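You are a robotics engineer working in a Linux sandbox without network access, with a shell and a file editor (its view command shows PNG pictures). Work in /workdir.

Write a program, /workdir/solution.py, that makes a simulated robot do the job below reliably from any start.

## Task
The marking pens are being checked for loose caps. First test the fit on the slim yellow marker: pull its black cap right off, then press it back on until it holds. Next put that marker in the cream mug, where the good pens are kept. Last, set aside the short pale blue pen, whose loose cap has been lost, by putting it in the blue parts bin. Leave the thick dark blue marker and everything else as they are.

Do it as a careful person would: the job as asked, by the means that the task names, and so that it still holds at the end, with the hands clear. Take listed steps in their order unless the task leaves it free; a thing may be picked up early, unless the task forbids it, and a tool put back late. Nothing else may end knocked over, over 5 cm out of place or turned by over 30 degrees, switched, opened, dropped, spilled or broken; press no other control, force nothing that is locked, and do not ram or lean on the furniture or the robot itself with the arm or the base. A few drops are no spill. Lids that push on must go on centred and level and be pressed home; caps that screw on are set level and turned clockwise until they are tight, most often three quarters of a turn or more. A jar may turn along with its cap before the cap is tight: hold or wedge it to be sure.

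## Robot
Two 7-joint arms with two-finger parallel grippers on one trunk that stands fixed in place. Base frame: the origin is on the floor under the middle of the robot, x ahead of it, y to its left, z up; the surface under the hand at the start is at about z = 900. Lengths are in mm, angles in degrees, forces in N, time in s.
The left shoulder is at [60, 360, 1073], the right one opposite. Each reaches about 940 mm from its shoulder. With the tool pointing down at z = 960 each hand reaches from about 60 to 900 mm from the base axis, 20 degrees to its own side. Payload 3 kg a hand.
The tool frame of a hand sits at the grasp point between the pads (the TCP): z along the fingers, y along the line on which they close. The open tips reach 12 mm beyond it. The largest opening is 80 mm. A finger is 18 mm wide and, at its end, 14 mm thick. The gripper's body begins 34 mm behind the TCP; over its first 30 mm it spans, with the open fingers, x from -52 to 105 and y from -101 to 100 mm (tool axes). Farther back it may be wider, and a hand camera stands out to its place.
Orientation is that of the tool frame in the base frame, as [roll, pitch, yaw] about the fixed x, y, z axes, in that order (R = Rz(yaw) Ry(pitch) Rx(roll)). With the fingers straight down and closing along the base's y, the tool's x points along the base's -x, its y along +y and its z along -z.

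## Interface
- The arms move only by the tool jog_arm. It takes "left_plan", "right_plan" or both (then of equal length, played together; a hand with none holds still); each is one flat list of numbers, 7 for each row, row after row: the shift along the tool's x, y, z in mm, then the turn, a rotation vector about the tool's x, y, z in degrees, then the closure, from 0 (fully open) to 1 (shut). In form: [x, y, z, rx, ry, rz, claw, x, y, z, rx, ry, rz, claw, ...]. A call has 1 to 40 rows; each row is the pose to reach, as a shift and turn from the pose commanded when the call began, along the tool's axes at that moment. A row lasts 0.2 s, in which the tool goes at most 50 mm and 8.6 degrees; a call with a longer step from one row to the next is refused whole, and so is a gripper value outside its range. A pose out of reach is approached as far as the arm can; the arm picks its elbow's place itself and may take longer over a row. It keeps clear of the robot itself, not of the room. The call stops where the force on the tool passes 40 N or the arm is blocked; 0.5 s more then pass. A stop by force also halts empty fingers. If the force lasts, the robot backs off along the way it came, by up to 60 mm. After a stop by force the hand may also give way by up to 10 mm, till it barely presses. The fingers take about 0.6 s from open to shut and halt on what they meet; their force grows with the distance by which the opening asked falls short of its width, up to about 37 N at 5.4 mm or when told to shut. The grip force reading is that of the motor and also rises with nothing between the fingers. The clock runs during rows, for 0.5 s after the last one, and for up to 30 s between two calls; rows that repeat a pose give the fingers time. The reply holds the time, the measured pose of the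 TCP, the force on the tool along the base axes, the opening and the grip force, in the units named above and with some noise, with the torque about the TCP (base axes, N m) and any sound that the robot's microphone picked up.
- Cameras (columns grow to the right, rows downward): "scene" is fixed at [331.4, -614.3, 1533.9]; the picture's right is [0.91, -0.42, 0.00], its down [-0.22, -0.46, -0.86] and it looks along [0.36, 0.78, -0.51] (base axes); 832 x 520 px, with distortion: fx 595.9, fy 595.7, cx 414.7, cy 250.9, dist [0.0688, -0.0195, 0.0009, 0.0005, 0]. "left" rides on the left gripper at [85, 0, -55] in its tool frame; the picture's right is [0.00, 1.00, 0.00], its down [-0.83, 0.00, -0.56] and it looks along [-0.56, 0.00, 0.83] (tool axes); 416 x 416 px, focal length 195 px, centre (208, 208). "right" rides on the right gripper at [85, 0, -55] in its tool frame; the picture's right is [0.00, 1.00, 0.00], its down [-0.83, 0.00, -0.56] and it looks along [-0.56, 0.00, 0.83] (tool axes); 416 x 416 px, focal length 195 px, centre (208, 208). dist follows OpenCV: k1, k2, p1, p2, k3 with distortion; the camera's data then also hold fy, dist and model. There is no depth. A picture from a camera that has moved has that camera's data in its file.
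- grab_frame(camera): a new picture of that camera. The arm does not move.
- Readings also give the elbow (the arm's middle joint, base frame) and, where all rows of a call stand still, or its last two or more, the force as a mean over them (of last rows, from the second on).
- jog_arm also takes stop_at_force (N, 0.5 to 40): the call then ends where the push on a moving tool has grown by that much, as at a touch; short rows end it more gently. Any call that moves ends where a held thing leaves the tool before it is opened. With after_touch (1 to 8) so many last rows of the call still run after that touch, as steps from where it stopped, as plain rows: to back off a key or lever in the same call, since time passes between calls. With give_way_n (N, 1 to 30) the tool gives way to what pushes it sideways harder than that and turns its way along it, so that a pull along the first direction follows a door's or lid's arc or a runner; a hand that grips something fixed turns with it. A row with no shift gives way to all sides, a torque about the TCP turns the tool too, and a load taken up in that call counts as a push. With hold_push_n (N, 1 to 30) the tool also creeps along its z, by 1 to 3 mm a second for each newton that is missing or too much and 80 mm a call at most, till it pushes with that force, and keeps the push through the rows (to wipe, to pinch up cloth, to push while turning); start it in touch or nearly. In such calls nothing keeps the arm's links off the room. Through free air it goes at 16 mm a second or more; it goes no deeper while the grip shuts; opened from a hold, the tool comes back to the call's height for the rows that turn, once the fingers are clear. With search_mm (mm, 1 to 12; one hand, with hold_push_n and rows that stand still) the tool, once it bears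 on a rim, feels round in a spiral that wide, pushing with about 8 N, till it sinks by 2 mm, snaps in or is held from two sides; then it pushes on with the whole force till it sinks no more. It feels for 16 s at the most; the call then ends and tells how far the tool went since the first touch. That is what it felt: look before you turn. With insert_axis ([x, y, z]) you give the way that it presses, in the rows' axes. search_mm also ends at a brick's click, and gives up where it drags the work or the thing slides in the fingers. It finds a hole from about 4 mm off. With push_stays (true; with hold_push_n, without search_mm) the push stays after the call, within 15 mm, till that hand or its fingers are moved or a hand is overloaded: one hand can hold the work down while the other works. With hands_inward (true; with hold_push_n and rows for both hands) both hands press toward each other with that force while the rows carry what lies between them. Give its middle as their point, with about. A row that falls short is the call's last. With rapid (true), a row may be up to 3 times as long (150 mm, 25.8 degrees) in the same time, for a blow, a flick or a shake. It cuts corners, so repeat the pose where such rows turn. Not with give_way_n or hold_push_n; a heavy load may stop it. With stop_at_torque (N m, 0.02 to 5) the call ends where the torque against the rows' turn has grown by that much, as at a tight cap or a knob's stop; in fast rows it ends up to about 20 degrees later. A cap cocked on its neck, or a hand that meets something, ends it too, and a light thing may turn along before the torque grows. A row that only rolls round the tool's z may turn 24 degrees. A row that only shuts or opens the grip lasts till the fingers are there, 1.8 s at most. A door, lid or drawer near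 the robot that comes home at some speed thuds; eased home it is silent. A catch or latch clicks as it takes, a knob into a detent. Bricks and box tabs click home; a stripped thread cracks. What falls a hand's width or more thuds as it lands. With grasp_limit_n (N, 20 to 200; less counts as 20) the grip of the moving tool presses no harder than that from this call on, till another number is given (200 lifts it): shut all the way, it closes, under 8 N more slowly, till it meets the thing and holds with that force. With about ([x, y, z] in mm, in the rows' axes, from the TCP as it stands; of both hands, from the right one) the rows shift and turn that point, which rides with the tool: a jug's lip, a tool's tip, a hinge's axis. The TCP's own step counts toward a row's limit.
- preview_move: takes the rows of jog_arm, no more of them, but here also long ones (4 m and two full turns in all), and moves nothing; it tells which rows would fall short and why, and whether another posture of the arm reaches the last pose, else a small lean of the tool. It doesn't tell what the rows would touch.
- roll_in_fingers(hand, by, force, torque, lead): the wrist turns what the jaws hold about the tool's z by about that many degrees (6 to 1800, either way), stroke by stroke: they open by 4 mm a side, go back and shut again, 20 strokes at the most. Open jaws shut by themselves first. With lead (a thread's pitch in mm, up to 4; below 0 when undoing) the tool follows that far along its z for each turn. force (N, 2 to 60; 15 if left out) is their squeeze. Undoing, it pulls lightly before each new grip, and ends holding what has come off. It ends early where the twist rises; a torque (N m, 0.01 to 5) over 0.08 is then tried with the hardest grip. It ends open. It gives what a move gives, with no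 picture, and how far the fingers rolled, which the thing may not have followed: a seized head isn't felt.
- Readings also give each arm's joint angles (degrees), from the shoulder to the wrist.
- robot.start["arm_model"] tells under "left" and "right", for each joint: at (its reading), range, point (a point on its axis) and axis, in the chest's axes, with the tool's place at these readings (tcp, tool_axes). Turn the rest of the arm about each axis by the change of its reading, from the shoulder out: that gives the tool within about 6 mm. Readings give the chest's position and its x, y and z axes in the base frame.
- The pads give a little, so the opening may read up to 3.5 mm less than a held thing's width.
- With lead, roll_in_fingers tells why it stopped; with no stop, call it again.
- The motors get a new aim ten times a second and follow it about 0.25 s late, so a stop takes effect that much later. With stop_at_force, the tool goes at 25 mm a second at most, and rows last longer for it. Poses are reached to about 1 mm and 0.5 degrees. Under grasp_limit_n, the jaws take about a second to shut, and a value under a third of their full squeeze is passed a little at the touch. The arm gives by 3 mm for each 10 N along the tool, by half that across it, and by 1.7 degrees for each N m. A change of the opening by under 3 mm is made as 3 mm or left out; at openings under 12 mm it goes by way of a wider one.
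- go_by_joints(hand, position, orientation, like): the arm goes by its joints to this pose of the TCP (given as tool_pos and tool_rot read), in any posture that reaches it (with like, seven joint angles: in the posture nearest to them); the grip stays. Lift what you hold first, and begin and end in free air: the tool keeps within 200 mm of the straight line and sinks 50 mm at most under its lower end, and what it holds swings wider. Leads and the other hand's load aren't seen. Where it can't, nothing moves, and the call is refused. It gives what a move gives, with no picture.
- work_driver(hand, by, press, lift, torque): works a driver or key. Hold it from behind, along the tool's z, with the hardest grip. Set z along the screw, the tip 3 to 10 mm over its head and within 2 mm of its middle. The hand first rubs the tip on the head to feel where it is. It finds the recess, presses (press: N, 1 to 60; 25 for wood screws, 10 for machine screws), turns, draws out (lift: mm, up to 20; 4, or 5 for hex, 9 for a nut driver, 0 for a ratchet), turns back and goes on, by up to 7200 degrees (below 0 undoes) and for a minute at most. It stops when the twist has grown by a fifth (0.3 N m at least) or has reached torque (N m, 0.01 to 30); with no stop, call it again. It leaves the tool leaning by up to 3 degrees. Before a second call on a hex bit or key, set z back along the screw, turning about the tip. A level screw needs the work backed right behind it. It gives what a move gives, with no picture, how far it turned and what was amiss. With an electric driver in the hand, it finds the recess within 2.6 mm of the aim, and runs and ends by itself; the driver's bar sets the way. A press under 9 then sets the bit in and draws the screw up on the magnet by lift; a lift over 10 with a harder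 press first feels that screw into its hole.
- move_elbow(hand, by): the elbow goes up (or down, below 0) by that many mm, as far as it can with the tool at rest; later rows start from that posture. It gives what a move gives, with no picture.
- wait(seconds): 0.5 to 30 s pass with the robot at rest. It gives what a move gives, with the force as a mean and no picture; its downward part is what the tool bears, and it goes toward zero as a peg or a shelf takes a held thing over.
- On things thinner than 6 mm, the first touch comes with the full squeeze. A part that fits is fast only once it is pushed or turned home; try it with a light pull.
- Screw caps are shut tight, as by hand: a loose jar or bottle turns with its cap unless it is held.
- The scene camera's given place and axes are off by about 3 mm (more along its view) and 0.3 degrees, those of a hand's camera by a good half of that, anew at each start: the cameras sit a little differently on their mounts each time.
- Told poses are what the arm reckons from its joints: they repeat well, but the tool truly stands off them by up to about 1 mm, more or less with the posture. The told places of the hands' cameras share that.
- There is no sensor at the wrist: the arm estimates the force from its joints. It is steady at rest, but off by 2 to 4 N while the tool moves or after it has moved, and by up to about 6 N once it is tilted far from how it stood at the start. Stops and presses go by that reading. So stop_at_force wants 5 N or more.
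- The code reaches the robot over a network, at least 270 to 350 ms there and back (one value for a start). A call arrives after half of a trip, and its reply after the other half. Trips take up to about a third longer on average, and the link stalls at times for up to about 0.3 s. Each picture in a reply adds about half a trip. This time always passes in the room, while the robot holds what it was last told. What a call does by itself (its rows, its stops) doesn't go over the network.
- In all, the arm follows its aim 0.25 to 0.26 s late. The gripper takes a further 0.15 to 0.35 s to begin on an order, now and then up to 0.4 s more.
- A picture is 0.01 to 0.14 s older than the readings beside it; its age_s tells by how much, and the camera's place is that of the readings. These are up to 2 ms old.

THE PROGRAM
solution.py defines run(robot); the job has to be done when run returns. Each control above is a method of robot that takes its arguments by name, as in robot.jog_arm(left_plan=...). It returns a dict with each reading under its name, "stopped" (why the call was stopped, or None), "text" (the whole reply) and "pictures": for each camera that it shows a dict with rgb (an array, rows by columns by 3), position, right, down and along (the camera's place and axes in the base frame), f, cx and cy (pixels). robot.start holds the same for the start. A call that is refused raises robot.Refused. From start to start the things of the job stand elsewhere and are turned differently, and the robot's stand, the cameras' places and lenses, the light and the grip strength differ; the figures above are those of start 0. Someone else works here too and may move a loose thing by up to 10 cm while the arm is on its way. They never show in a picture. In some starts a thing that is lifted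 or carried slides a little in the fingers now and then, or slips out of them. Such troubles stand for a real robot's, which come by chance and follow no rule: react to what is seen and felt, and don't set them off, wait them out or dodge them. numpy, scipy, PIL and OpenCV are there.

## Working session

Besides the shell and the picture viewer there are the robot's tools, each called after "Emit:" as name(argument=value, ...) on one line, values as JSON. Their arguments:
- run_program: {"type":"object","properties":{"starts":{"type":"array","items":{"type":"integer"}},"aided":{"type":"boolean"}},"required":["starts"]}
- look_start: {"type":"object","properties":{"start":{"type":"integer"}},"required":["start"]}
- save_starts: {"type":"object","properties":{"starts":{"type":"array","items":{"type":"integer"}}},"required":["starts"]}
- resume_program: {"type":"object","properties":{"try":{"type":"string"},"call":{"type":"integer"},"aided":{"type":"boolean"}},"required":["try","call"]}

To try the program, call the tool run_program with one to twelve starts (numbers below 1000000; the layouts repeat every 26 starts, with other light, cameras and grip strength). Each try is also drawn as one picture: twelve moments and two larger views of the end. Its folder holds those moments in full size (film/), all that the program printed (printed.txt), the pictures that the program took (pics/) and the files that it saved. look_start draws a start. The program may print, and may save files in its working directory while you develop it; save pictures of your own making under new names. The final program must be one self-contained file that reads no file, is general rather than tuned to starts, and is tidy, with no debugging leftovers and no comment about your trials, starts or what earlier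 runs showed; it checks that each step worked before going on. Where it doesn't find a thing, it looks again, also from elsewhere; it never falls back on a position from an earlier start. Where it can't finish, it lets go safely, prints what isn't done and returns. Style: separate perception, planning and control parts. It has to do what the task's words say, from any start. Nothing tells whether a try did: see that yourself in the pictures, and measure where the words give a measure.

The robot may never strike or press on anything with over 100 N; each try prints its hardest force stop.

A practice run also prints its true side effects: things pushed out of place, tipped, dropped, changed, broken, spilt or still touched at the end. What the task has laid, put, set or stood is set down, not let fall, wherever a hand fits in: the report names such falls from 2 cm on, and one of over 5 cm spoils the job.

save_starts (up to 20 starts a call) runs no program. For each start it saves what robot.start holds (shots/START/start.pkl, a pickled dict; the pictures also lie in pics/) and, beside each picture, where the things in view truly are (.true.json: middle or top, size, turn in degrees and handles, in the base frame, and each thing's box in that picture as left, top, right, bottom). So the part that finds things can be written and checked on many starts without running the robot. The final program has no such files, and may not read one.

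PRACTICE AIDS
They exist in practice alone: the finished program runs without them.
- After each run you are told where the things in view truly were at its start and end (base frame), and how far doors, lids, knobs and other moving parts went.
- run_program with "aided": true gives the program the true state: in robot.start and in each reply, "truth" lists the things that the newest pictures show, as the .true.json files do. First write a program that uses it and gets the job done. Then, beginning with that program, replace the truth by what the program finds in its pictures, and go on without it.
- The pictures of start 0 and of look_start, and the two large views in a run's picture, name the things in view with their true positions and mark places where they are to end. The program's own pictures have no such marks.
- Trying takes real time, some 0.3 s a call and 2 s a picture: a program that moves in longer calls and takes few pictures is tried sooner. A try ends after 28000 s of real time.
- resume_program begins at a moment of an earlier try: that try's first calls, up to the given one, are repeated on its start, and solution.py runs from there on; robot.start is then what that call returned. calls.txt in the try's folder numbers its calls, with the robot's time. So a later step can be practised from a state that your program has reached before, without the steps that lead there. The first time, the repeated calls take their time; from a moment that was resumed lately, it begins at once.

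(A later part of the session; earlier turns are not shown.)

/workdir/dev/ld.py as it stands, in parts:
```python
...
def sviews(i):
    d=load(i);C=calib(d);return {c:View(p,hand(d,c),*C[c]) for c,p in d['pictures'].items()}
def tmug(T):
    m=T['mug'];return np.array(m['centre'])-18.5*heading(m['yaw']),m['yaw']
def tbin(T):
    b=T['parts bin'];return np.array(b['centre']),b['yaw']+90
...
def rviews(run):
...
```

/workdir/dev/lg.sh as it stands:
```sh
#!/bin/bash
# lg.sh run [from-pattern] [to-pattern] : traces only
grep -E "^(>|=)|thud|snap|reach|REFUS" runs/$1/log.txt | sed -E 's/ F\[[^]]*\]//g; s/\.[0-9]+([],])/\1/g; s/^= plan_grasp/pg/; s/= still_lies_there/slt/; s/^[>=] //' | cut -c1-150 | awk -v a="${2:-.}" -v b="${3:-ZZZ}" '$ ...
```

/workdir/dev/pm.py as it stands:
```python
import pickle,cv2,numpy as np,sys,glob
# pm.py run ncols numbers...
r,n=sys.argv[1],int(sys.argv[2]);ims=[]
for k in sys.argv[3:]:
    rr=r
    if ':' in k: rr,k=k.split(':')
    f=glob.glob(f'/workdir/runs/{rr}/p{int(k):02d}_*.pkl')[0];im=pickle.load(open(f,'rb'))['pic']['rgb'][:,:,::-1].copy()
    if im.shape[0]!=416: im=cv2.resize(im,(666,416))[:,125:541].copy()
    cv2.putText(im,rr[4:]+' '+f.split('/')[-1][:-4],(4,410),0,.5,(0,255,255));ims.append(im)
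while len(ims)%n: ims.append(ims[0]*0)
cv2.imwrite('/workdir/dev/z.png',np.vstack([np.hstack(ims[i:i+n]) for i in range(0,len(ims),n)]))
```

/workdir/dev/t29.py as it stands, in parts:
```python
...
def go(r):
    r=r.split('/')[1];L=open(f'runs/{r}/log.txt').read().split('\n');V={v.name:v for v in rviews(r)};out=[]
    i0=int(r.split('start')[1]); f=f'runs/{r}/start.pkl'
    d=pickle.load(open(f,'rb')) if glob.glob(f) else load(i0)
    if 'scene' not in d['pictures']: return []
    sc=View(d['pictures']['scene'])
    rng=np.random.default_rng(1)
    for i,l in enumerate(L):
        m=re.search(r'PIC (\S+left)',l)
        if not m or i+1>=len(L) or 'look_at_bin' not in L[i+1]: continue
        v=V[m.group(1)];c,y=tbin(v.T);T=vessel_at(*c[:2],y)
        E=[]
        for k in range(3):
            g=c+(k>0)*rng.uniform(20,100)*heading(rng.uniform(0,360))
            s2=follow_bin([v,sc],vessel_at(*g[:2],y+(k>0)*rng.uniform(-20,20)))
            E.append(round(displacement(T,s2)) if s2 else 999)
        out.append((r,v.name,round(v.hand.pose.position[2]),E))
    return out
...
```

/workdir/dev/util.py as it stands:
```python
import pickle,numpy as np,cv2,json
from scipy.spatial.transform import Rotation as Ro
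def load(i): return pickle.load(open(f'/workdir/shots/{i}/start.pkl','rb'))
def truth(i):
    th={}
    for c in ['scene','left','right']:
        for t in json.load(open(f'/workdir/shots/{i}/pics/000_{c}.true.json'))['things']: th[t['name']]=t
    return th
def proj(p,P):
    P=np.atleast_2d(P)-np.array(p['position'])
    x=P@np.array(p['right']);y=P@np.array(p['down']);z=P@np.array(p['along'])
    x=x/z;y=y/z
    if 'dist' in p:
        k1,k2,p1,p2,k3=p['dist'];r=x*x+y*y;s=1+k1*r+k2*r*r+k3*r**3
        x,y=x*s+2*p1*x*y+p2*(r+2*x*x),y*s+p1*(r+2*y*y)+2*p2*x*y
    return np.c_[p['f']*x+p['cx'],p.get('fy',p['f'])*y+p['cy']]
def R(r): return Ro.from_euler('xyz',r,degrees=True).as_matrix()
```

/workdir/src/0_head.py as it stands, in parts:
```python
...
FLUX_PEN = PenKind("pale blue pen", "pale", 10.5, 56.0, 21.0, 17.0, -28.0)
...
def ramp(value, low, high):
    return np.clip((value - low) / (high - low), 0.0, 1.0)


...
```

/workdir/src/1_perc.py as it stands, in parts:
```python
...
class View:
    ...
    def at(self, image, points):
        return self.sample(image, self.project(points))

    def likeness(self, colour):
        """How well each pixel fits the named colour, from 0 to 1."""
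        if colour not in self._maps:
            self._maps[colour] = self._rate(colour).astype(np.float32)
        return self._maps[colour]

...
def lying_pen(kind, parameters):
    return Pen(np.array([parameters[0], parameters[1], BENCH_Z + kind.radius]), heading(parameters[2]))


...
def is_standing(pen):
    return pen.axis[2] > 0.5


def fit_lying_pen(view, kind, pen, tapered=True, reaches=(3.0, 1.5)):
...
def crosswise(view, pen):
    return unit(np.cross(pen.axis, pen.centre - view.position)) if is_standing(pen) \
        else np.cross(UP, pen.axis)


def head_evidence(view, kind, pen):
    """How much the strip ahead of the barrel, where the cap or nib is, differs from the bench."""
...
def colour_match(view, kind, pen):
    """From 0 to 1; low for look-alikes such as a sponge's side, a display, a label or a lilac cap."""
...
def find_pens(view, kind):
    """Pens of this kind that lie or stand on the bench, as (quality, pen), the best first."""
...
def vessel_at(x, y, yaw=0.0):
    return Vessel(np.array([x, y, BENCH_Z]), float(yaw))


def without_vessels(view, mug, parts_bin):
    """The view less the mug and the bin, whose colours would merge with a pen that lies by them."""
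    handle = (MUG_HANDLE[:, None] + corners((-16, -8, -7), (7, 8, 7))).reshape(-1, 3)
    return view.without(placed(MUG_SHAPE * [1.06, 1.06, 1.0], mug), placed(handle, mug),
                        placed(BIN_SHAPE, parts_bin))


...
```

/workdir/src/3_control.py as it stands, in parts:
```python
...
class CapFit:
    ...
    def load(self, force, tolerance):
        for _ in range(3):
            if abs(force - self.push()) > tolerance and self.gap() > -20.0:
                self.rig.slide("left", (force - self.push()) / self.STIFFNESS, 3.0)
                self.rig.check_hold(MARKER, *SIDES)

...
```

Emit:
run_program(starts=[104,105,106,107,108,109,110,111,112,113,119,124])

```text
start 104: the program ran to its end; ended at 183 s after 81 calls; force stops 0; side effects: flux pen was let fall 3 cm into its place; picture: runs/035_start104/film.png
truly, at the start (base frame, mm): bullet marker middle [660.0, 18.0, 908.0], turned -90.0 degrees; mug middle [715.0, 121.0, 947.0], turned 93.0 degrees; flux pen middle [582.0, -129.0, 910.0], turned -67.0 degrees; parts bin middle [900.0, 70.0, 962.0], turned -90.0 degrees; paint marker cap middle [605.0, 273.0, 912.0], turned -136.0 degrees; paint marker middle [567.0, 249.0, 912.0], turned -91.0 degrees; spray bottle trigger middle [933.0, 460.0, 1125.0], turned to -0.0 degrees (shut 0.0, open 20.0); aluminium block middle [660.0, -340.0, 915.0], turned -90.0 degrees; sponge middle [800.0, 430.0, 916.0]; kitchen scale tare button middle [714.0, -235.0, 919.0], slid to -0.0 (shut 0.0, open 2.0); sanding block middle [830.0, 270.0, 915.0], turned -85.0 degrees; desk fan vanes middle [837.0, 664.0, 1165.0], turned to 0.0 degrees (shut 0.0, open 180.0); guide rail middle [630.0, 600.0, 907.0], turned -90.0 degrees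; kitchen scale middle [800.0, -180.0, 909.0], turned -90.0 degrees; bullet marker cap middle [692.0, 33.0, 908.0], turned -134.0 degrees
truly, at the end (base frame, mm): bullet marker middle [716.0, 101.0, 951.0], turned 161.0 degrees; mug middle [715.0, 121.0, 947.0], turned 93.0 degrees; flux pen middle [828.0, 91.0, 914.0], turned -152.0 degrees; parts bin middle [900.0, 70.0, 962.0], turned -90.0 degrees; paint marker middle [567.0, 249.0, 912.0], turned -91.0 degrees; paint marker cap middle [605.0, 273.0, 912.0], turned -136.0 degrees; bullet marker cap middle [716.0, 101.0, 986.0], turned 162.0 degrees
truly, parts that move: spray bottle trigger turns from 0 (shut) to 20 (open) degrees: -0 at the start, -0 to -0 on the way, -0 at the end; kitchen scale tare button slides from 0 (shut) to 2 (open) mm: -0 at the start, -0 to -0 on the way, -0 at the end; desk fan vanes turns from 0 (shut) to 180 (open) degrees: 0 at the start, 0 to 0 on the way, 0 at the end
The job is done.
time 183.0 pics 13

start 105: the program ran to its end; ended at 180 s after 79 calls; force stops 0; side effects: none; picture: runs/035_start105/film.png
truly, at the start (base frame, mm): bullet marker middle [610.0, 18.0, 908.0], turned -90.0 degrees; mug middle [517.0, 141.0, 947.0], turned -175.0 degrees; flux pen middle [532.0, -129.0, 910.0], turned -67.0 degrees; parts bin middle [839.0, 43.0, 962.0], turned -68.0 degrees; kitchen scale tare button middle [664.0, -235.0, 919.0], slid to -0.0 (shut 0.0, open 2.0); aluminium block middle [610.0, -340.0, 915.0], turned -90.0 degrees; paint marker middle [517.0, 249.0, 912.0], turned -91.0 degrees; paint marker cap middle [555.0, 273.0, 912.0], turned -136.0 degrees; kitchen scale middle [750.0, -180.0, 909.0], turned -90.0 degrees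; bullet marker cap middle [642.0, 33.0, 908.0], turned -134.0 degrees
truly, at the end (base frame, mm): bullet marker middle [537.0, 143.0, 951.0], turned 150.0 degrees; mug middle [517.0, 141.0, 947.0], turned -175.0 degrees; flux pen middle [857.0, 76.0, 914.0], turned -30.0 degrees; parts bin middle [839.0, 43.0, 962.0], turned -68.0 degrees; bullet marker cap middle [537.0, 143.0, 986.0], turned 150.0 degrees; paint marker middle [517.0, 249.0, 912.0], turned -91.0 degrees; paint marker cap middle [555.0, 273.0, 912.0], turned -136.0 degrees
truly, parts that move: kitchen scale tare button slides from 0 (shut) to 2 (open) mm: -0 at the start, -0 to -0 on the way, -0 at the end
The job is done.
time 179.8 pics 13

start 106: the program ran to its end; ended at 192 s after 89 calls; force stops 0; side effects: none; picture: runs/035_start106/film.png
truly, at the start (base frame, mm): bullet marker middle [610.0, 18.0, 908.0], turned -90.0 degrees; mug middle [539.0, 137.0, 947.0], turned 172.0 degrees; flux pen middle [532.0, -129.0, 910.0], turned -67.0 degrees; parts bin middle [817.0, 103.0, 962.0], turned -97.0 degrees; kitchen scale tare button middle [664.0, -235.0, 919.0], slid to -0.0 (shut 0.0, open 2.0); aluminium block middle [610.0, -340.0, 915.0], turned -90.0 degrees; paint marker middle [517.0, 249.0, 912.0], turned -91.0 degrees; paint marker cap middle [555.0, 273.0, 912.0], turned -136.0 degrees; kitchen scale middle [750.0, -180.0, 909.0], turned -90.0 degrees; bullet marker cap middle [642.0, 33.0, 908.0], turned -134.0 degrees
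truly, at the end (base frame, mm): bullet marker middle [556.0, 139.0, 951.0], turned 133.0 degrees; mug middle [539.0, 137.0, 947.0], turned 172.0 degrees; flux pen middle [871.0, 114.0, 914.0], turned -79.0 degrees; parts bin middle [817.0, 103.0, 962.0], turned -97.0 degrees; bullet marker cap middle [556.0, 139.0, 986.0], turned 133.0 degrees; paint marker middle [517.0, 249.0, 912.0], turned -91.0 degrees; paint marker cap middle [555.0, 273.0, 912.0], turned -136.0 degrees
truly, parts that move: kitchen scale tare button slides from 0 (shut) to 2 (open) mm: -0 at the start, -0 to -0 on the way, -0 at the end; spray bottle trigger turns from 0 (shut) to 20 (open) degrees: -0 at the start, -0 to -0 on the way, -0 at the end
The job is done.
time 191.3 pics 16

start 107: the program ran to its end; ended at 228 s after 109 calls; force stops 0; side effects: none; picture: runs/035_start107/film.png
truly, at the start (base frame, mm): bullet marker middle [610.0, -32.0, 908.0], turned -90.0 degrees; mug middle [677.0, 200.0, 947.0], turned 98.0 degrees; flux pen middle [532.0, -179.0, 910.0], turned -67.0 degrees; parts bin middle [850.0, 20.0, 962.0], turned -90.0 degrees; paint marker middle [517.0, 199.0, 912.0], turned -91.0 degrees; paint marker cap middle [555.0, 223.0, 912.0], turned -136.0 degrees; kitchen scale tare button middle [664.0, -285.0, 919.0], slid to -0.0 (shut 0.0, open 2.0); aluminium block middle [610.0, -390.0, 915.0], turned -90.0 degrees
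truly, at the end (base frame, mm): bullet marker middle [680.0, 186.0, 951.0], turned 135.0 degrees; mug middle [677.0, 200.0, 947.0], turned 98.0 degrees; flux pen middle [895.0, 23.0, 914.0], turned -51.0 degrees; parts bin middle [850.0, 20.0, 962.0], turned -90.0 degrees; bullet marker cap middle [680.0, 186.0, 986.0], turned 135.0 degrees; paint marker cap middle [555.0, 223.0, 912.0], turned -136.0 degrees; paint marker middle [517.0, 199.0, 912.0], turned -91.0 degrees; sponge middle [750.0, 380.0, 916.0]
truly, parts that move: kitchen scale tare button slides from 0 (shut) to 2 (open) mm: -0 at the start, -0 to -0 on the way, -0 at the end; spray bottle trigger turns from 0 (shut) to 20 (open) degrees: -0 at the start, -0 to -0 on the way, -0 at the end; desk fan vanes turns from 0 (shut) to 180 (open) degrees: 0 at the start, 0 to 0 on the way, 0 at the end
Setback: the end of the pale blue pen is not where it should be.
Setback: a move was stopped (stopped in row 2 (right hand): the held thing left the tool; the commanded pose is now the measured one).
The job is done.
time 227.7 pics 21

start 108: the program ran to its end; ended at 186 s after 80 calls; force stops 0; side effects: none; picture: runs/035_start108/film.png
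truly, at the start (base frame, mm): bullet marker middle [610.0, -32.0, 908.0], turned -90.0 degrees; mug middle [646.0, 110.0, 947.0], turned -85.0 degrees; flux pen middle [532.0, -179.0, 910.0], turned -67.0 degrees; parts bin middle [837.0, -3.0, 962.0], turned -77.0 degrees; kitchen scale tare button middle [664.0, -285.0, 919.0], slid to -0.0 (shut 0.0, open 2.0); aluminium block middle [610.0, -390.0, 915.0], turned -90.0 degrees; kitchen scale middle [750.0, -230.0, 909.0], turned -90.0 degrees; bullet marker cap middle [642.0, -17.0, 908.0], turned -134.0 degrees; paint marker middle [517.0, 199.0, 912.0], turned -91.0 degrees; paint marker cap middle [555.0, 223.0, 912.0], turned -136.0 degrees
truly, at the end (base frame, mm): bullet marker middle [646.0, 129.0, 951.0], turned 134.0 degrees; mug middle [646.0, 110.0, 947.0], turned -85.0 degrees; flux pen middle [784.0, 6.0, 914.0], turned 115.0 degrees; parts bin middle [837.0, -3.0, 962.0], turned -77.0 degrees; bullet marker cap middle [646.0, 129.0, 986.0], turned 134.0 degrees; paint marker cap middle [555.0, 223.0, 912.0], turned -136.0 degrees; paint marker middle [517.0, 199.0, 912.0], turned -91.0 degrees; sponge middle [750.0, 380.0, 916.0]
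truly, parts that move: kitchen scale tare button slides from 0 (shut) to 2 (open) mm: -0 at the start, -0 to -0 on the way, -0 at the end; spray bottle trigger turns from 0 (shut) to 20 (open) degrees: -0 at the start, -0 to -0 on the way, -0 at the end
The job is done.
time 185.7 pics 13

start 109: the program ran to its end; ended at 171 s after 86 calls; force stops 0; side effects: none; picture: runs/035_start109/film.png
truly, at the start (base frame, mm): bullet marker middle [610.0, 68.0, 908.0], turned -90.0 degrees; mug middle [646.0, 186.0, 947.0], turned 82.0 degrees; flux pen middle [532.0, -79.0, 910.0], turned -67.0 degrees; parts bin middle [852.0, 80.0, 962.0], turned -97.0 degrees; kitchen scale tare button middle [664.0, -185.0, 919.0], slid to -0.0 (shut 0.0, open 2.0); aluminium block middle [610.0, -290.0, 915.0], turned -90.0 degrees; paint marker middle [517.0, 299.0, 912.0], turned -91.0 degrees; paint marker cap middle [555.0, 323.0, 912.0], turned -136.0 degrees; kitchen scale middle [750.0, -130.0, 909.0], turned -90.0 degrees; bullet marker cap middle [642.0, 83.0, 908.0], turned -134.0 degrees
truly, at the end (base frame, mm): bullet marker middle [641.0, 166.0, 951.0], turned 134.0 degrees; mug middle [646.0, 186.0, 947.0], turned 82.0 degrees; flux pen middle [532.0, -79.0, 910.0], turned -67.0 degrees; parts bin middle [852.0, 80.0, 962.0], turned -97.0 degrees; bullet marker cap middle [641.0, 166.0, 986.0], turned 134.0 degrees; paint marker middle [517.0, 299.0, 912.0], turned -91.0 degrees; paint marker cap middle [555.0, 323.0, 912.0], turned -136.0 degrees; aluminium block middle [610.0, -290.0, 915.0], turned -90.0 degrees
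truly, parts that move: kitchen scale tare button slides from 0 (shut) to 2 (open) mm: -0 at the start, -0 to -0 on the way, -0 at the end
Stopping, because the pale blue pen is nowhere to be seen.
Not done: put the pale blue pen in the bin.
time 170.4 pics 30

start 110: the program ran to its end; ended at 292 s after 136 calls; force stops 0; side effects: none; picture: runs/035_start110/film.png
truly, at the start (base frame, mm): bullet marker middle [610.0, 18.0, 908.0], turned -90.0 degrees; mug middle [568.0, 135.0, 947.0], turned -26.0 degrees; flux pen middle [532.0, -129.0, 910.0], turned -67.0 degrees; parts bin middle [834.0, 67.0, 962.0], turned -84.0 degrees; kitchen scale tare button middle [664.0, -235.0, 919.0], slid to -0.0 (shut 0.0, open 2.0); aluminium block middle [610.0, -340.0, 915.0], turned -90.0 degrees; paint marker middle [517.0, 249.0, 912.0], turned -91.0 degrees; kitchen scale middle [750.0, -180.0, 909.0], turned -90.0 degrees; paint marker cap middle [555.0, 273.0, 912.0], turned -136.0 degrees; bullet marker cap middle [642.0, 33.0, 908.0], turned -134.0 degrees
truly, at the end (base frame, mm): bullet marker middle [553.0, 148.0, 951.0], turned 136.0 degrees; mug middle [568.0, 135.0, 947.0], turned -26.0 degrees; flux pen middle [863.0, 89.0, 914.0], turned 132.0 degrees; parts bin middle [834.0, 67.0, 962.0], turned -84.0 degrees; bullet marker cap middle [553.0, 148.0, 986.0], turned 136.0 degrees; paint marker middle [517.0, 249.0, 912.0], turned -91.0 degrees; paint marker cap middle [555.0, 273.0, 912.0], turned -136.0 degrees
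truly, parts that move: kitchen scale tare button slides from 0 (shut) to 2 (open) mm: -0 at the start, -0 to -0 on the way, -0 at the end; spray bottle trigger turns from 0 (shut) to 20 (open) degrees: -0 at the start, -0 to -0 on the way, -0 at the end
Setback: a move was stopped (stopped in row 18 (right hand): the held thing left the tool; the commanded pose is now the measured one).
The job is done.
time 291.9 pics 30

start 111: the program ran to its end; ended at 284 s after 125 calls; force stops 0; side effects: none; picture: runs/035_start111/film.png
truly, at the start (base frame, mm): bullet marker middle [660.0, 18.0, 908.0], turned -90.0 degrees; mug middle [654.0, 372.0, 947.0], turned 5.0 degrees; flux pen middle [582.0, -129.0, 910.0], turned -67.0 degrees; parts bin middle [875.0, 36.0, 962.0], turned 99.0 degrees; kitchen scale tare button middle [714.0, -235.0, 919.0], slid to -0.0 (shut 0.0, open 2.0); aluminium block middle [660.0, -340.0, 915.0], turned -90.0 degrees; kitchen scale middle [800.0, -180.0, 909.0], turned -90.0 degrees; paint marker middle [567.0, 249.0, 912.0], turned -91.0 degrees; paint marker cap middle [605.0, 273.0, 912.0], turned -136.0 degrees; bullet marker cap middle [692.0, 33.0, 908.0], turned -134.0 degrees
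truly, at the end (base frame, mm): bullet marker middle [634.0, 371.0, 951.0], turned -45.0 degrees; mug middle [654.0, 372.0, 947.0], turned 5.0 degrees; flux pen middle [918.0, 63.0, 914.0], turned 30.0 degrees; parts bin middle [875.0, 36.0, 962.0], turned 99.0 degrees; bullet marker cap middle [634.0, 371.0, 986.0], turned -44.0 degrees; paint marker middle [567.0, 249.0, 912.0], turned -91.0 degrees; paint marker cap middle [605.0, 273.0, 912.0], turned -136.0 degrees
truly, parts that move: kitchen scale tare button slides from 0 (shut) to 2 (open) mm: -0 at the start, -0 to -0 on the way, -0 at the end; spray bottle trigger turns from 0 (shut) to 20 (open) degrees: -0 at the start, -0 to -0 on the way, -0 at the end; desk fan vanes turns from 0 (shut) to 180 (open) degrees: 0 at the start, 0 to 0 on the way, 0 at the end; desk fan speed dial turns from 0 (shut) to 120 (open) degrees: 0 at the start, 0 to 0 on the way, 0 at the end
Setback: a move was stopped (stopped in row 14 (right hand): the held thing left the tool; the commanded pose is now the measured one).
Setback: a move was stopped (stopped in row 12 (right hand): the held thing left the tool; the commanded pose is now the measured one).
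The job is done.
time 283.4 pics 29

start 112: the program ran to its end; ended at 310 s after 134 calls; force stops 0; side effects: flux pen was let fall 3 cm into its place; picture: runs/035_start112/film.png
truly, at the start (base frame, mm): bullet marker middle [660.0, -32.0, 908.0], turned -90.0 degrees; mug middle [585.0, 372.0, 947.0], turned 153.0 degrees; flux pen middle [582.0, -179.0, 910.0], turned -67.0 degrees; parts bin middle [892.0, 54.0, 962.0], turned 91.0 degrees; kitchen scale tare button middle [714.0, -285.0, 919.0], slid to -0.0 (shut 0.0, open 2.0); aluminium block middle [660.0, -390.0, 915.0], turned -90.0 degrees; paint marker cap middle [605.0, 223.0, 912.0], turned -136.0 degrees; paint marker middle [567.0, 199.0, 912.0], turned -91.0 degrees; kitchen scale middle [800.0, -230.0, 909.0], turned -90.0 degrees; bullet marker cap middle [692.0, -17.0, 908.0], turned -134.0 degrees; spray bottle trigger middle [933.0, 410.0, 1125.0], turned to -0.0 degrees (shut 0.0, open 20.0); desk fan vanes middle [837.0, 614.0, 1165.0], turned to 0.0 degrees (shut 0.0, open 180.0); sponge middle [800.0, 380.0, 916.0]
truly, at the end (base frame, mm): bullet marker middle [603.0, 365.0, 951.0], turned 136.0 degrees; mug middle [585.0, 372.0, 947.0], turned 153.0 degrees; flux pen middle [817.0, 85.0, 914.0], turned -137.0 degrees; parts bin middle [892.0, 54.0, 962.0], turned 91.0 degrees; bullet marker cap middle [603.0, 365.0, 986.0], turned 136.0 degrees; paint marker middle [567.0, 199.0, 912.0], turned -91.0 degrees; paint marker cap middle [605.0, 223.0, 912.0], turned -136.0 degrees
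truly, parts that move: kitchen scale tare button slides from 0 (shut) to 2 (open) mm: -0 at the start, -0 to -0 on the way, -0 at the end; spray bottle trigger turns from 0 (shut) to 20 (open) degrees: -0 at the start, -0 to -0 on the way, -0 at the end; desk fan vanes turns from 0 (shut) to 180 (open) degrees: 0 at the start, 0 to 0 on the way, 0 at the end; desk fan speed dial turns from 0 (shut) to 120 (open) degrees: 0 at the start, 0 to 0 on the way, 0 at the end; middle side bench drawer slides from 0 (shut) to 420 (open) mm: 0 at the start, 0 to 0 on the way, 0 at the end
Setback: a move was stopped (stopped in row 8 (left hand): the held thing left the tool; the commanded pose is now the measured one).
The job is done.
time 309.9 pics 27

start 113: the program ran to its end; ended at 180 s after 79 calls; force stops 0; side effects: none; picture: runs/035_start113/film.png
truly, at the start (base frame, mm): bullet marker middle [660.0, -32.0, 908.0], turned -90.0 degrees; mug middle [617.0, 81.0, 947.0], turned -15.0 degrees; flux pen middle [582.0, -179.0, 910.0], turned -67.0 degrees; parts bin middle [885.0, 10.0, 962.0], turned -111.0 degrees; kitchen scale tare button middle [714.0, -285.0, 919.0], slid to -0.0 (shut 0.0, open 2.0); aluminium block middle [660.0, -390.0, 915.0], turned -90.0 degrees; paint marker middle [567.0, 199.0, 912.0], turned -91.0 degrees; paint marker cap middle [605.0, 223.0, 912.0], turned -136.0 degrees; bullet marker cap middle [692.0, -17.0, 908.0], turned -134.0 degrees
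truly, at the end (base frame, mm): mug middle [617.0, 81.0, 947.0], turned -15.0 degrees; flux pen middle [845.0, 37.0, 914.0], turned -177.0 degrees; parts bin middle [885.0, 10.0, 962.0], turned -111.0 degrees; bullet marker cap middle [600.0, 90.0, 986.0], turned -153.0 degrees; paint marker middle [567.0, 199.0, 912.0], turned -91.0 degrees; paint marker cap middle [605.0, 223.0, 912.0], turned -136.0 degrees
truly, parts that move: kitchen scale tare button slides from 0 (shut) to 2 (open) mm: -0 at the start, -0 to -0 on the way, -0 at the end
The job is done.
time 180.1 pics 13

start 119: the program ran to its end; ended at 200 s after 80 calls; force stops 0; side effects: flux pen was let fall 3 cm into its place; picture: runs/035_start119/film.png
truly, at the start (base frame, mm): bullet marker middle [710.0, 18.0, 908.0], turned -90.0 degrees; mug middle [694.0, 387.0, 947.0], turned 116.0 degrees; flux pen middle [632.0, -129.0, 910.0], turned -67.0 degrees; parts bin middle [937.0, 70.0, 962.0], turned 75.0 degrees; paint marker cap middle [655.0, 273.0, 912.0], turned -136.0 degrees; paint marker middle [617.0, 249.0, 912.0], turned -91.0 degrees; spray bottle trigger middle [983.0, 460.0, 1125.0], turned to -0.0 degrees (shut 0.0, open 20.0)
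truly, at the end (base frame, mm): bullet marker middle [705.0, 372.0, 951.0], turned 134.0 degrees; mug middle [694.0, 387.0, 947.0], turned 116.0 degrees; flux pen middle [880.0, 117.0, 914.0], turned 69.0 degrees; parts bin middle [937.0, 70.0, 962.0], turned 75.0 degrees; bullet marker cap middle [705.0, 372.0, 986.0], turned 134.0 degrees; paint marker middle [617.0, 249.0, 912.0], turned -91.0 degrees; paint marker cap middle [655.0, 273.0, 912.0], turned -136.0 degrees
truly, parts that move: spray bottle trigger turns from 0 (shut) to 20 (open) degrees: -0 at the start, -0 to -0 on the way, -0 at the end; desk fan vanes turns from 0 (shut) to 180 (open) degrees: 0 at the start, 0 to 0 on the way, 0 at the end; desk fan speed dial turns from 0 (shut) to 120 (open) degrees: 0 at the start, 0 to 0 on the way, 0 at the end; kitchen scale tare button slides from 0 (shut) to 2 (open) mm: -0 at the start, -0 to -0 on the way, -0 at the end
The job is done.
time 199.4 pics 13

start 124: the program ran to its end; ended at 208 s after 81 calls; force stops 0; side effects: flux pen was let fall 3 cm into its place; picture: runs/035_start124/film.png
truly, at the start (base frame, mm): bullet marker middle [660.0, 68.0, 908.0], turned -90.0 degrees; mug middle [720.0, 199.0, 947.0], turned -1.0 degrees; flux pen middle [582.0, -79.0, 910.0], turned -67.0 degrees; parts bin middle [956.0, 99.0, 962.0], turned 177.0 degrees; aluminium block middle [660.0, -290.0, 915.0], turned -90.0 degrees; paint marker middle [567.0, 299.0, 912.0], turned -91.0 degrees; kitchen scale tare button middle [714.0, -185.0, 919.0], slid to -0.0 (shut 0.0, open 2.0); paint marker cap middle [605.0, 323.0, 912.0], turned -136.0 degrees
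truly, at the end (base frame, mm): bullet marker middle [700.0, 199.0, 951.0], turned 135.0 degrees; mug middle [720.0, 199.0, 947.0], turned -1.0 degrees; flux pen middle [960.0, 198.0, 914.0], turned -89.0 degrees; parts bin middle [956.0, 99.0, 962.0], turned 177.0 degrees; paint marker middle [567.0, 299.0, 912.0], turned -91.0 degrees; bullet marker cap middle [700.0, 199.0, 986.0], turned 135.0 degrees; paint marker cap middle [605.0, 323.0, 912.0], turned -136.0 degrees
truly, parts that move: kitchen scale tare button slides from 0 (shut) to 2 (open) mm: -0 at the start, -0 to -0 on the way, -0 at the end; spray bottle trigger turns from 0 (shut) to 20 (open) degrees: -0 at the start, -0 to -0 on the way, -0 at the end
The job is done.
time 207.7 pics 13
```

```bash
cd /workdir; cat > dev/t38.py <<'E'
exec(open('/workdir/dev/ld.py').read())
run=sys.argv[1]
V=rviews(run);T=V[-1].T
c,y=tmug(T);mug=vessel_at(*c[:2],y);c,y=tbin(T);b=vessel_at(*c[:2],y)
t=T['flux pen']['centre']
for v in V[8:26]:
    w=without_vessels(v,mug,b);pen,q=fit_lying_pen(w,FLUX_PEN,lying_pen(FLUX_PEN,(t[0]-9,t[1]-4,23)))
    pts=pen.centre+np.outer(np.linspace(-25,25,9),pen.axis)
    r,g,bl=w.at(w.rgb,pts).mean(0)
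    print(v.name,pen.centre[:2],round(q,2),'cm',round(colour_match(w,FLUX_PEN,pen),2),'free',w.at(w.free,pts).mean().round(2),'lk',w.at(w.likeness('pale'),pts).mean().round(2),np.array([r,g,bl]),round(v.bench_level),v.gains.round(2).tolist(), len(find_pens(w,FLUX_PEN)))
E
python3 dev/t38.py 035_start109;  dev/lg.sh 035_start109 marker_in_mug; python3 dev/pm.py 035_start109 3 11 12 14; dev/lg.sh 035_start107 marker_in_mug
```

```text
p09_scene [524.7 -81.6] 0.75 cm 1.0 free 1.0 lk 0.89 [221.8 232.1 217.9] 65 [1.04, 1.03, 0.94] 1
p10_left [523.7 -89.6] 0.91 cm 0.53 free 1.0 lk 1.0 [251.8 254.9 235.9] 69 [1.04, 1.03, 0.94] 1
p11_right [523.  -85.3] 0.81 cm 0.0 free 1.0 lk 0.81 [269.9 255.7 230.4] 78 [1.1, 1.01, 0.91] 0
p12_right [521.8 -88. ] 0.81 cm 0.59 free 1.0 lk 1.0 [231.2 228.5 210.4] 62 [1.1, 1.01, 0.91] 1
p13_scene [524.7 -81.6] 0.74 cm 1.0 free 1.0 lk 0.89 [221.9 232.  217.9] 65 [1.04, 1.03, 0.94] 1
p14_left [523.7 -89.6] 0.92 cm 0.21 free 1.0 lk 1.0 [261.  261.1 240.4] 77 [1.04, 1.03, 0.94] 0
p15_right [522.4 -85.3] 0.93 cm 0.0 free 1.0 lk 0.99 [254.1 249.8 227.3] 72 [1.1, 1.01, 0.91] 0
p16_scene [523.7 -82.3] 0.75 cm 1.0 free 1.0 lk 0.89 [220.5 231.1 218.5] 64 [1.04, 1.03, 0.94] 1
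p17_left [523.6 -88.7] 0.72 cm 1.0 free 0.66 lk 0.66 [168.6 170.8 158.3] 71 [1.04, 1.03, 0.94] 0
p18_right [522.6 -84.7] 0.95 cm 0.0 free 1.0 lk 0.97 [254.2 247.  224.4] 76 [1.1, 1.01, 0.91] 0
p19_scene [524.7 -81.6] 0.74 cm 1.0 free 1.0 lk 0.89 [202.1 213.7 209.7] 63 [1.04, 1.03, 0.94] 1
p20_left [523.7 -90.3] 0.96 cm 1.0 free 1.0 lk 1.0 [228.8 238.5 226.2] 65 [1.04, 1.03, 0.94] 1
p21_right [522.5 -85.5] 0.95 cm 0.67 free 1.0 lk 1.0 [255.8 253.8 229.6] 68 [1.1, 1.01, 0.91] 1
p22_scene [523.7 -82.3] 0.72 cm 1.0 free 1.0 lk 0.89 [222.4 232.7 218.8] 61 [1.04, 1.03, 0.94] 1
p23_left [521.5 -88.8] 0.24 cm 0.86 free 0.11 lk 0.11 [29.1 28.9 26.6] 64 [1.04, 1.03, 0.94] 0
p24_right [523.  -84.8] 0.8 cm 0.0 free 1.0 lk 0.76 [272.3 256.5 230.6] 76 [1.1, 1.01, 0.91] 0
p25_scene [518.9 -82. ] -0.02 cm 0.0 free 1.0 lk 0.27 [91.  88.6 83.9] 64 [1.04, 1.03, 0.94] 0
p26_left [523. -83.] 0.0 cm 0.5 free 0.0 lk 0.0 [0. 0. 0.] 66 [1.04, 1.03, 0.94] 0
marker_in_mug True|look_at_bin mug [641,164] bin [852,80,-6]|plan_bin_entry [888,109,961,-95,28,11] ov25.0 fall 24.7|present|measure|pg right [536,-79,913,212] 39 True pen [522,-89]|pg right [539,-72,913,212] 39 True pen [524,-81]|clear_hands
marker_in_mug True|look_at_bin mug [680,185] bin [850,20,1]|plan_bin_entry [868,43,964,-94,25,4] ov25.0 fall 26.8|present|measure|pg right [537,-174,913,213] 39 True pen [523,-184]|pg right [535,-173,913,213] 39 True pen [521,-183]|try_grasp|slt True|take_end|recover|clear_hands|67 t143 l[479,300,1259] w0.0 R[547,-87,1125] w0.0 STOP heard: thud|recover|clear_hands|present|measure|pg right [515,-55,913,42] 39 True pen [527,-43]|pg right [516,-52,913,43] 39 True pen [528,-41]|try_grasp|slt True|take_end|let_left_have|lower_into_bin|look_at_bin mug [677,183] bin [851,20,0]|look_at_bin mug [677,183] bin [853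,17,-0]|pen_in_bin True|clear_hands
```

View /workdir/dev/z.png

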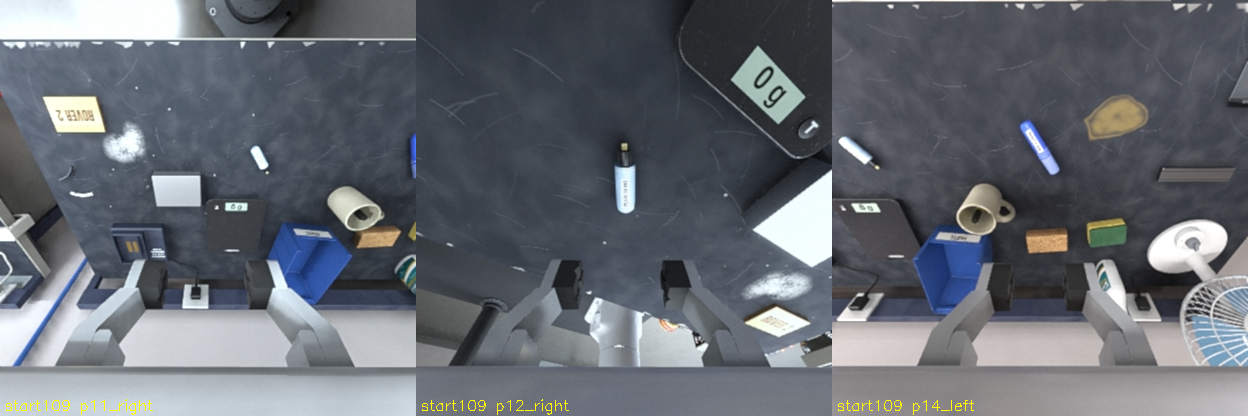

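Emit:
save_starts(starts=[500,501,502,503,504,505,506,507,508,509,510,511,512,513,514,515,516,517,518,519])

```text
shots/500: start.pkl, pics/000_scene.true.json, pics/000_right.true.json, pics/000_left.true.json
shots/501: start.pkl, pics/000_scene.true.json, pics/000_right.true.json, pics/000_left.true.json
shots/502: start.pkl, pics/000_scene.true.json, pics/000_right.true.json, pics/000_left.true.json
shots/503: start.pkl, pics/000_scene.true.json, pics/000_right.true.json, pics/000_left.true.json
shots/504: start.pkl, pics/000_scene.true.json, pics/000_right.true.json, pics/000_left.true.json
shots/505: start.pkl, pics/000_scene.true.json, pics/000_right.true.json, pics/000_left.true.json
shots/506: start.pkl, pics/000_scene.true.json, pics/000_right.true.json, pics/000_left.true.json
shots/507: start.pkl, pics/000_scene.true.json, pics/000_right.true.json, pics/000_left.true.json
shots/508: start.pkl, pics/000_scene.true.json, pics/000_right.true.json, pics/000_left.true.json
shots/509: start.pkl, pics/000_scene.true.json, pics/000_right.true.json, pics/000_left.true.json
shots/510: start.pkl, pics/000_scene.true.json, pics/000_right.true.json, pics/000_left.true.json
shots/511: start.pkl, pics/000_scene.true.json, pics/000_right.true.json, pics/000_left.true.json
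shots/512: start.pkl, pics/000_scene.true.json, pics/000_right.true.json, pics/000_left.true.json
shots/513: start.pkl, pics/000_scene.true.json, pics/000_right.true.json, pics/000_left.true.json
shots/514: start.pkl, pics/000_scene.true.json, pics/000_right.true.json, pics/000_left.true.json
shots/515: start.pkl, pics/000_scene.true.json, pics/000_right.true.json, pics/000_left.true.json
shots/516: start.pkl, pics/000_scene.true.json, pics/000_right.true.json, pics/000_left.true.json
shots/517: start.pkl, pics/000_scene.true.json, pics/000_right.true.json, pics/000_left.true.json
shots/518: start.pkl, pics/000_scene.true.json, pics/000_right.true.json, pics/000_left.true.json
shots/519: start.pkl, pics/000_scene.true.json, pics/000_right.true.json, pics/000_left.true.json
```

Emit:
save_starts(starts=[520,521,522,523,524,525,526,527,528,529,530,531,532,533,534,535,536,537,538,539])

```text
shots/520: start.pkl, pics/000_scene.true.json, pics/000_right.true.json, pics/000_left.true.json
shots/521: start.pkl, pics/000_scene.true.json, pics/000_right.true.json, pics/000_left.true.json
shots/522: start.pkl, pics/000_scene.true.json, pics/000_right.true.json, pics/000_left.true.json
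shots/523: start.pkl, pics/000_scene.true.json, pics/000_right.true.json, pics/000_left.true.json
shots/524: start.pkl, pics/000_scene.true.json, pics/000_right.true.json, pics/000_left.true.json
shots/525: start.pkl, pics/000_scene.true.json, pics/000_right.true.json, pics/000_left.true.json
shots/526: start.pkl, pics/000_scene.true.json, pics/000_right.true.json, pics/000_left.true.json
shots/527: start.pkl, pics/000_scene.true.json, pics/000_right.true.json, pics/000_left.true.json
shots/528: start.pkl, pics/000_scene.true.json, pics/000_right.true.json, pics/000_left.true.json
shots/529: start.pkl, pics/000_scene.true.json, pics/000_right.true.json, pics/000_left.true.json
shots/530: start.pkl, pics/000_scene.true.json, pics/000_right.true.json, pics/000_left.true.json
shots/531: start.pkl, pics/000_scene.true.json, pics/000_right.true.json, pics/000_left.true.json
shots/532: start.pkl, pics/000_scene.true.json, pics/000_right.true.json, pics/000_left.true.json
shots/533: start.pkl, pics/000_scene.true.json, pics/000_right.true.json, pics/000_left.true.json
shots/534: start.pkl, pics/000_scene.true.json, pics/000_right.true.json, pics/000_left.true.json
shots/535: start.pkl, pics/000_scene.true.json, pics/000_right.true.json, pics/000_left.true.json
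shots/536: start.pkl, pics/000_scene.true.json, pics/000_right.true.json, pics/000_left.true.json
shots/537: start.pkl, pics/000_scene.true.json, pics/000_right.true.json, pics/000_left.true.json
shots/538: start.pkl, pics/000_scene.true.json, pics/000_right.true.json, pics/000_left.true.json
shots/539: start.pkl, pics/000_scene.true.json, pics/000_right.true.json, pics/000_left.true.json
```

Emit:
save_starts(starts=[540,541,542,543,544,545,546,547,548,549,550,551,552,553,554,555,556,557,558,559])

```text
shots/540: start.pkl, pics/000_scene.true.json, pics/000_right.true.json, pics/000_left.true.json
shots/541: start.pkl, pics/000_scene.true.json, pics/000_right.true.json, pics/000_left.true.json
shots/542: start.pkl, pics/000_scene.true.json, pics/000_right.true.json, pics/000_left.true.json
shots/543: start.pkl, pics/000_scene.true.json, pics/000_right.true.json, pics/000_left.true.json
shots/544: start.pkl, pics/000_scene.true.json, pics/000_right.true.json, pics/000_left.true.json
shots/545: start.pkl, pics/000_scene.true.json, pics/000_right.true.json, pics/000_left.true.json
shots/546: start.pkl, pics/000_scene.true.json, pics/000_right.true.json, pics/000_left.true.json
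shots/547: start.pkl, pics/000_scene.true.json, pics/000_right.true.json, pics/000_left.true.json
shots/548: start.pkl, pics/000_scene.true.json, pics/000_right.true.json, pics/000_left.true.json
shots/549: start.pkl, pics/000_scene.true.json, pics/000_right.true.json, pics/000_left.true.json
shots/550: start.pkl, pics/000_scene.true.json, pics/000_right.true.json, pics/000_left.true.json
shots/551: start.pkl, pics/000_scene.true.json, pics/000_right.true.json, pics/000_left.true.json
shots/552: start.pkl, pics/000_scene.true.json, pics/000_right.true.json, pics/000_left.true.json
shots/553: start.pkl, pics/000_scene.true.json, pics/000_right.true.json, pics/000_left.true.json
shots/554: start.pkl, pics/000_scene.true.json, pics/000_right.true.json, pics/000_left.true.json
shots/555: start.pkl, pics/000_scene.true.json, pics/000_right.true.json, pics/000_left.true.json
shots/556: start.pkl, pics/000_scene.true.json, pics/000_right.true.json, pics/000_left.true.json
shots/557: start.pkl, pics/000_scene.true.json, pics/000_right.true.json, pics/000_left.true.json
shots/558: start.pkl, pics/000_scene.true.json, pics/000_right.true.json, pics/000_left.true.json
shots/559: start.pkl, pics/000_scene.true.json, pics/000_right.true.json, pics/000_left.true.json
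```

```bash
cd /workdir; ls shots | tr '\n' ' '; cat dev/util.py | head -30; ls runs | wc -l; ls runs/*/p*.pkl | wc -l
```

```text
0 1 10 11 12 13 14 15 16 17 18 19 2 20 21 22 23 24 25 3 4 5 500 501 502 503 504 505 506 507 508 509 510 511 512 513 514 515 516 517 518 519 520 521 522 523 524 525 526 527 528 529 530 531 532 533 534 535 536 537 538 539 540 541 542 543 544 545 546 547 548 549 550 551 552 553 554 555 556 557 558 559 6 7 8 9 import pickle,numpy as np,cv2,json
from scipy.spatial.transform import Rotation as Ro
def load(i): return pickle.load(open(f'/workdir/shots/{i}/start.pkl','rb'))
def truth(i):
    th={}
    for c in ['scene','left','right']:
        for t in json.load(open(f'/workdir/shots/{i}/pics/000_{c}.true.json'))['things']: th[t['name']]=t
    return th
def proj(p,P):
    P=np.atleast_2d(P)-np.array(p['position'])
    x=P@np.array(p['right']);y=P@np.array(p['down']);z=P@np.array(p['along'])
    x=x/z;y=y/z
    if 'dist' in p:
        k1,k2,p1,p2,k3=p['dist'];r=x*x+y*y;s=1+k1*r+k2*r*r+k3*r**3
        x,y=x*s+2*p1*x*y+p2*(r+2*x*x),y*s+p1*(r+2*y*y)+2*p2*x*y
    return np.c_[p['f']*x+p['cx'],p.get('fy',p['f'])*y+p['cy']]
def R(r): return Ro.from_euler('xyz',r,degrees=True).as_matrix()
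134
3985
```

```bash
cd /workdir; cat > dev/t39.py <<'E'
exec(open('/workdir/dev/ld.py').read())
from multiprocessing import Pool
import os
def feats(view,kind,pen):
    grid = np.array(list(product(np.linspace(-1, 1, 15), np.linspace(-1, 1, 7))))
    axes = np.array([pen.axis, crosswise(view, pen)])
    body = pen.centre + (grid * [0.45 * kind.barrel, 0.7 * kind.radius]) @ axes
    around = pen.centre + (grid * [0.5 * kind.barrel + 14, kind.radius + 10]) @ axes
    tip = pen.centre + np.outer(kind.barrel / 2 + np.linspace(0.55, 1.1, 8) * kind.head, pen.axis)
    return dict(body=view.at(view.rgb,body),tip=view.at(view.rgb,tip),gains=view.gains,level=view.bench_level,blue=view.at(view.likeness('blue'),around).mean(),standing=is_standing(pen),dist=np.linalg.norm(view.position-pen.centre),head=head_evidence(view,kind,pen))
def colour_match(view,kind,pen): return 1.0
def cands(v,T,src):
    c,y=tmug(T);mug=vessel_at(*c[:2],y);c,y=tbin(T);b=vessel_at(*c[:2],y)
    w=without_vessels(v,mug,b);out=[]
    for q,p in find_pens(w,FLUX_PEN):
        f=feats(w,FLUX_PEN,p);t=T.get('flux pen')
        f.update(q=q,src=src,c=p.centre,err=np.linalg.norm(p.centre-t['centre']),rel=p.centre-np.array(T0(src)['bullet marker']['centre']));out.append(f)
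    return out
def T0(src): return truth(src[1]%26)
def one(job):
    out=[]
    try:
        if isinstance(job,int):
            for c,v in sviews(job).items(): out+=cands(v,{**truth(job%26),**truth(job)},('shot',job,c))
        else:
            i=int(job.split('start')[1])
            for v in rviews(job)[:30]: out+=cands(v,v.T,(job,i,v.name))
    except Exception as e: print(job,repr(e))
    return out
jobs=[int(s) for s in os.listdir('shots')];seen=set()
for r in sorted(os.listdir('runs'),reverse=True):
    i=int(r.split('start')[1])
    if i not in seen and glob.glob(f'runs/{r}/p01*.pkl') and (i<26 or glob.glob(f'runs/{r}/start.pkl')): seen.add(i);jobs.append(r)
with Pool(2) as P: R=sum(P.map(one,jobs,1),[])
pickle.dump(R,open('dev/cands.pkl','wb'));print(len(jobs),len(R))
E
time python3 dev/t39.py
```

```text
015_start56 KeyError('left')
143 1954
real	3m2.637s
user	5m25.968s
sys	0m23.335s
```

```bash
cd /workdir; cat > dev/t40.py <<'E'
exec(open('/workdir/dev/ld.py').read())
R=pickle.load(open('dev/cands.pkl','rb'))
from collections import Counter
def bl(c): return (2*c[2]-c[0]-c[1])/(c[2]+1)
def unb(c,g,lo,hi):
    raw=c/g;return raw*g**(1-ramp(raw.max(axis=1,keepdims=True),lo,hi))
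for r in R:
    r['old']=bl(r['body'].mean(0));r['raw']=bl((r['body']/r['gains']).mean(0))
    for k,(lo,hi) in dict(a=(170,250),b=(100,250),c=(200,255)).items(): r[k]=bl(unb(r['body'],r['gains'],lo,hi).mean(0))
    r['brass']=(r['tip'][:,0]-r['tip'][:,2]).max()/r['level']
    r['true']=r['err']<20 or np.linalg.norm(r['rel']-[-87,-151,2])<14
    r['close']=r['dist']<260
for close in (False,True):
    for cam in ('scene','hand'):
        T=[r for r in R if r['true'] and r['close']==close and ('scene' in r['src'][2])==(cam=='scene')]
        if not T: continue
        print('close',close,cam,len(T))
        for k in ('old','raw','a','b','c','brass','q','head'): print('  ',k,np.percentile([r[k] for r in T],[0,1,5,25,50,95,100]).round(2).tolist())
F=[r for r in R if not r['true'] and r['blue']<0.14 and r['q']>0.45]
G={}
for r in F: G.setdefault((tuple((np.round(r['rel'][:2]/40)*40).astype(int).tolist()),r['standing']),[]).append(r)
for k,g in sorted(G.items(),key=lambda x:-len(x[1]))[:16]:
    print(k,len(g),sum(r['close'] for r in g),*[f"{n} {np.percentile([r[n] for r in g],[5,50,100]).round(2).tolist()}" for n in ('q','old','b','brass','head')])
E
python3 dev/t40.py
```

```text
close False scene 196
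   old [-0.08, -0.02, -0.02, 0.07, 0.12, 0.22, 0.26]
   raw [-0.04, -0.01, 0.02, 0.08, 0.11, 0.22, 0.28]
   a [0.02, 0.03, 0.06, 0.09, 0.12, 0.19, 0.25]
   b [0.02, 0.02, 0.04, 0.09, 0.11, 0.2, 0.24]
   c [0.02, 0.04, 0.06, 0.1, 0.12, 0.19, 0.25]
   brass [-0.03, 0.26, 0.38, 0.58, 0.72, 1.02, 1.12]
   q [0.71, 0.72, 0.74, 0.77, 0.92, 0.98, 0.99]
   head [0.04, 0.17, 0.25, 0.31, 0.34, 0.4, 0.45]
close False hand 435
   old [-0.26, -0.19, -0.09, 0.02, 0.08, 0.2, 0.29]
   raw [-0.64, -0.11, -0.04, 0.01, 0.04, 0.14, 0.25]
   a [-0.53, -0.08, -0.01, 0.02, 0.05, 0.14, 0.25]
   b [-0.58, -0.09, -0.02, 0.02, 0.05, 0.14, 0.24]
   c [-0.42, -0.06, -0.0, 0.03, 0.06, 0.15, 0.27]
   brass [-0.06, -0.04, 0.06, 0.23, 0.38, 0.76, 1.34]
   q [0.37, 0.44, 0.57, 0.89, 0.94, 0.99, 1.0]
   head [0.04, 0.11, 0.22, 0.29, 0.33, 0.41, 0.69]
close True hand 123
   old [-0.17, -0.1, -0.01, 0.04, 0.09, 0.21, 0.27]
   raw [-0.06, -0.05, -0.0, 0.04, 0.07, 0.19, 0.29]
   a [-0.05, -0.02, 0.01, 0.05, 0.08, 0.19, 0.27]
   b [-0.05, -0.03, 0.01, 0.05, 0.08, 0.18, 0.28]
   c [-0.03, 0.0, 0.02, 0.05, 0.08, 0.2, 0.27]
   brass [-0.03, -0.02, 0.25, 0.78, 0.92, 1.17, 1.51]
   q [0.36, 0.4, 0.56, 0.64, 0.86, 0.97, 0.99]
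   head [0.12, 0.15, 0.26, 0.31, 0.36, 0.5, 0.54]
((40, -200), np.False_) 517 39 q [0.53, 0.77, 0.95] old [-0.23, -0.18, 0.08] b [-0.27, -0.19, 0.02] brass [0.04, 0.08, 0.21] head [0.06, 0.23, 0.69]
((80, -200), np.False_) 149 7 q [0.52, 0.86, 0.95] old [-0.22, -0.18, 0.01] b [-0.26, -0.17, 0.02] brass [0.06, 0.09, 0.22] head [0.06, 0.24, 0.68]
((240, -440), np.False_) 32 0 q [0.46, 0.54, 0.63] old [0.03, 0.08, 0.16] b [0.04, 0.07, 0.09] brass [-0.16, -0.11, 0.01] head [0.08, 0.15, 0.29]
((-40, 240), np.True_) 32 2 q [0.51, 0.61, 0.7] old [0.44, 0.49, 0.52] b [0.36, 0.52, 0.55] brass [-1.33, -0.92, -0.57] head [0.66, 0.7, 0.7]
((40, -200), np.True_) 20 1 q [0.57, 0.68, 0.75] old [-0.21, -0.19, -0.16] b [-0.26, -0.18, -0.1] brass [0.06, 0.1, 0.14] head [0.25, 0.3, 0.7]
((-40, 280), np.True_) 12 3 q [0.55, 0.57, 0.68] old [0.27, 0.45, 0.53] b [0.27, 0.47, 0.5] brass [-1.23, -0.93, -0.32] head [0.38, 0.7, 0.7]
((-40, -160), np.False_) 12 6 q [0.62, 0.88, 0.98] old [0.06, 0.1, 0.23] b [-0.01, 0.06, 0.22] brass [0.27, 0.79, 1.37] head [0.31, 0.34, 0.46]
((80, -160), np.True_) 9 0 q [0.64, 0.64, 0.68] old [-0.15, -0.15, -0.11] b [-0.19, -0.13, -0.13] brass [0.07, 0.08, 0.09] head [0.29, 0.32, 0.33]
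((160, 400), np.False_) 9 0 q [0.46, 0.47, 0.57] old [-0.51, -0.48, -0.37] b [-0.51, -0.47, -0.36] brass [-0.03, 0.03, 1.83] head [0.12, 0.58, 0.7]
((120, 400), np.False_) 9 0 q [0.54, 0.58, 0.67] old [-0.45, -0.43, -0.42] b [-0.45, -0.44, -0.4] brass [-0.02, 0.0, 0.0] head [0.02, 0.03, 0.19]
((40, -280), np.False_) 8 0 q [0.51, 0.51, 0.52] old [-0.12, -0.12, -0.11] b [-0.16, -0.15, -0.15] brass [-0.05, -0.03, -0.02] head [0.7, 0.7, 0.7]
((-80, 0), np.False_) 8 2 q [0.67, 0.92, 0.97] old [0.01, 0.04, 0.09] b [-0.03, 0.07, 0.13] brass [0.09, 0.39, 1.15] head [0.21, 0.38, 0.43]
((-120, 200), np.False_) 7 0 q [0.46, 0.46, 0.46] old [0.51, 0.51, 0.51] b [0.52, 0.52, 0.52] brass [-0.03, -0.03, -0.03] head [0.06, 0.06, 0.06]
((-80, -160), np.False_) 6 0 q [0.81, 0.86, 0.89] old [0.05, 0.08, 0.22] b [0.04, 0.13, 0.14] brass [0.25, 0.58, 0.73] head [0.18, 0.29, 0.37]
((40, 120), np.False_) 6 1 q [0.61, 0.74, 0.91] old [0.1, 0.26, 0.29] b [0.06, 0.21, 0.27] brass [0.43, 0.65, 1.01] head [0.22, 0.25, 0.27]
((40, -360), np.False_) 6 0 q [0.45, 0.63, 0.73] old [-0.18, 0.02, 0.05] b [-0.08, -0.01, 0.06] brass [0.01, 0.04, 0.06] head [0.33, 0.43, 0.61]
```

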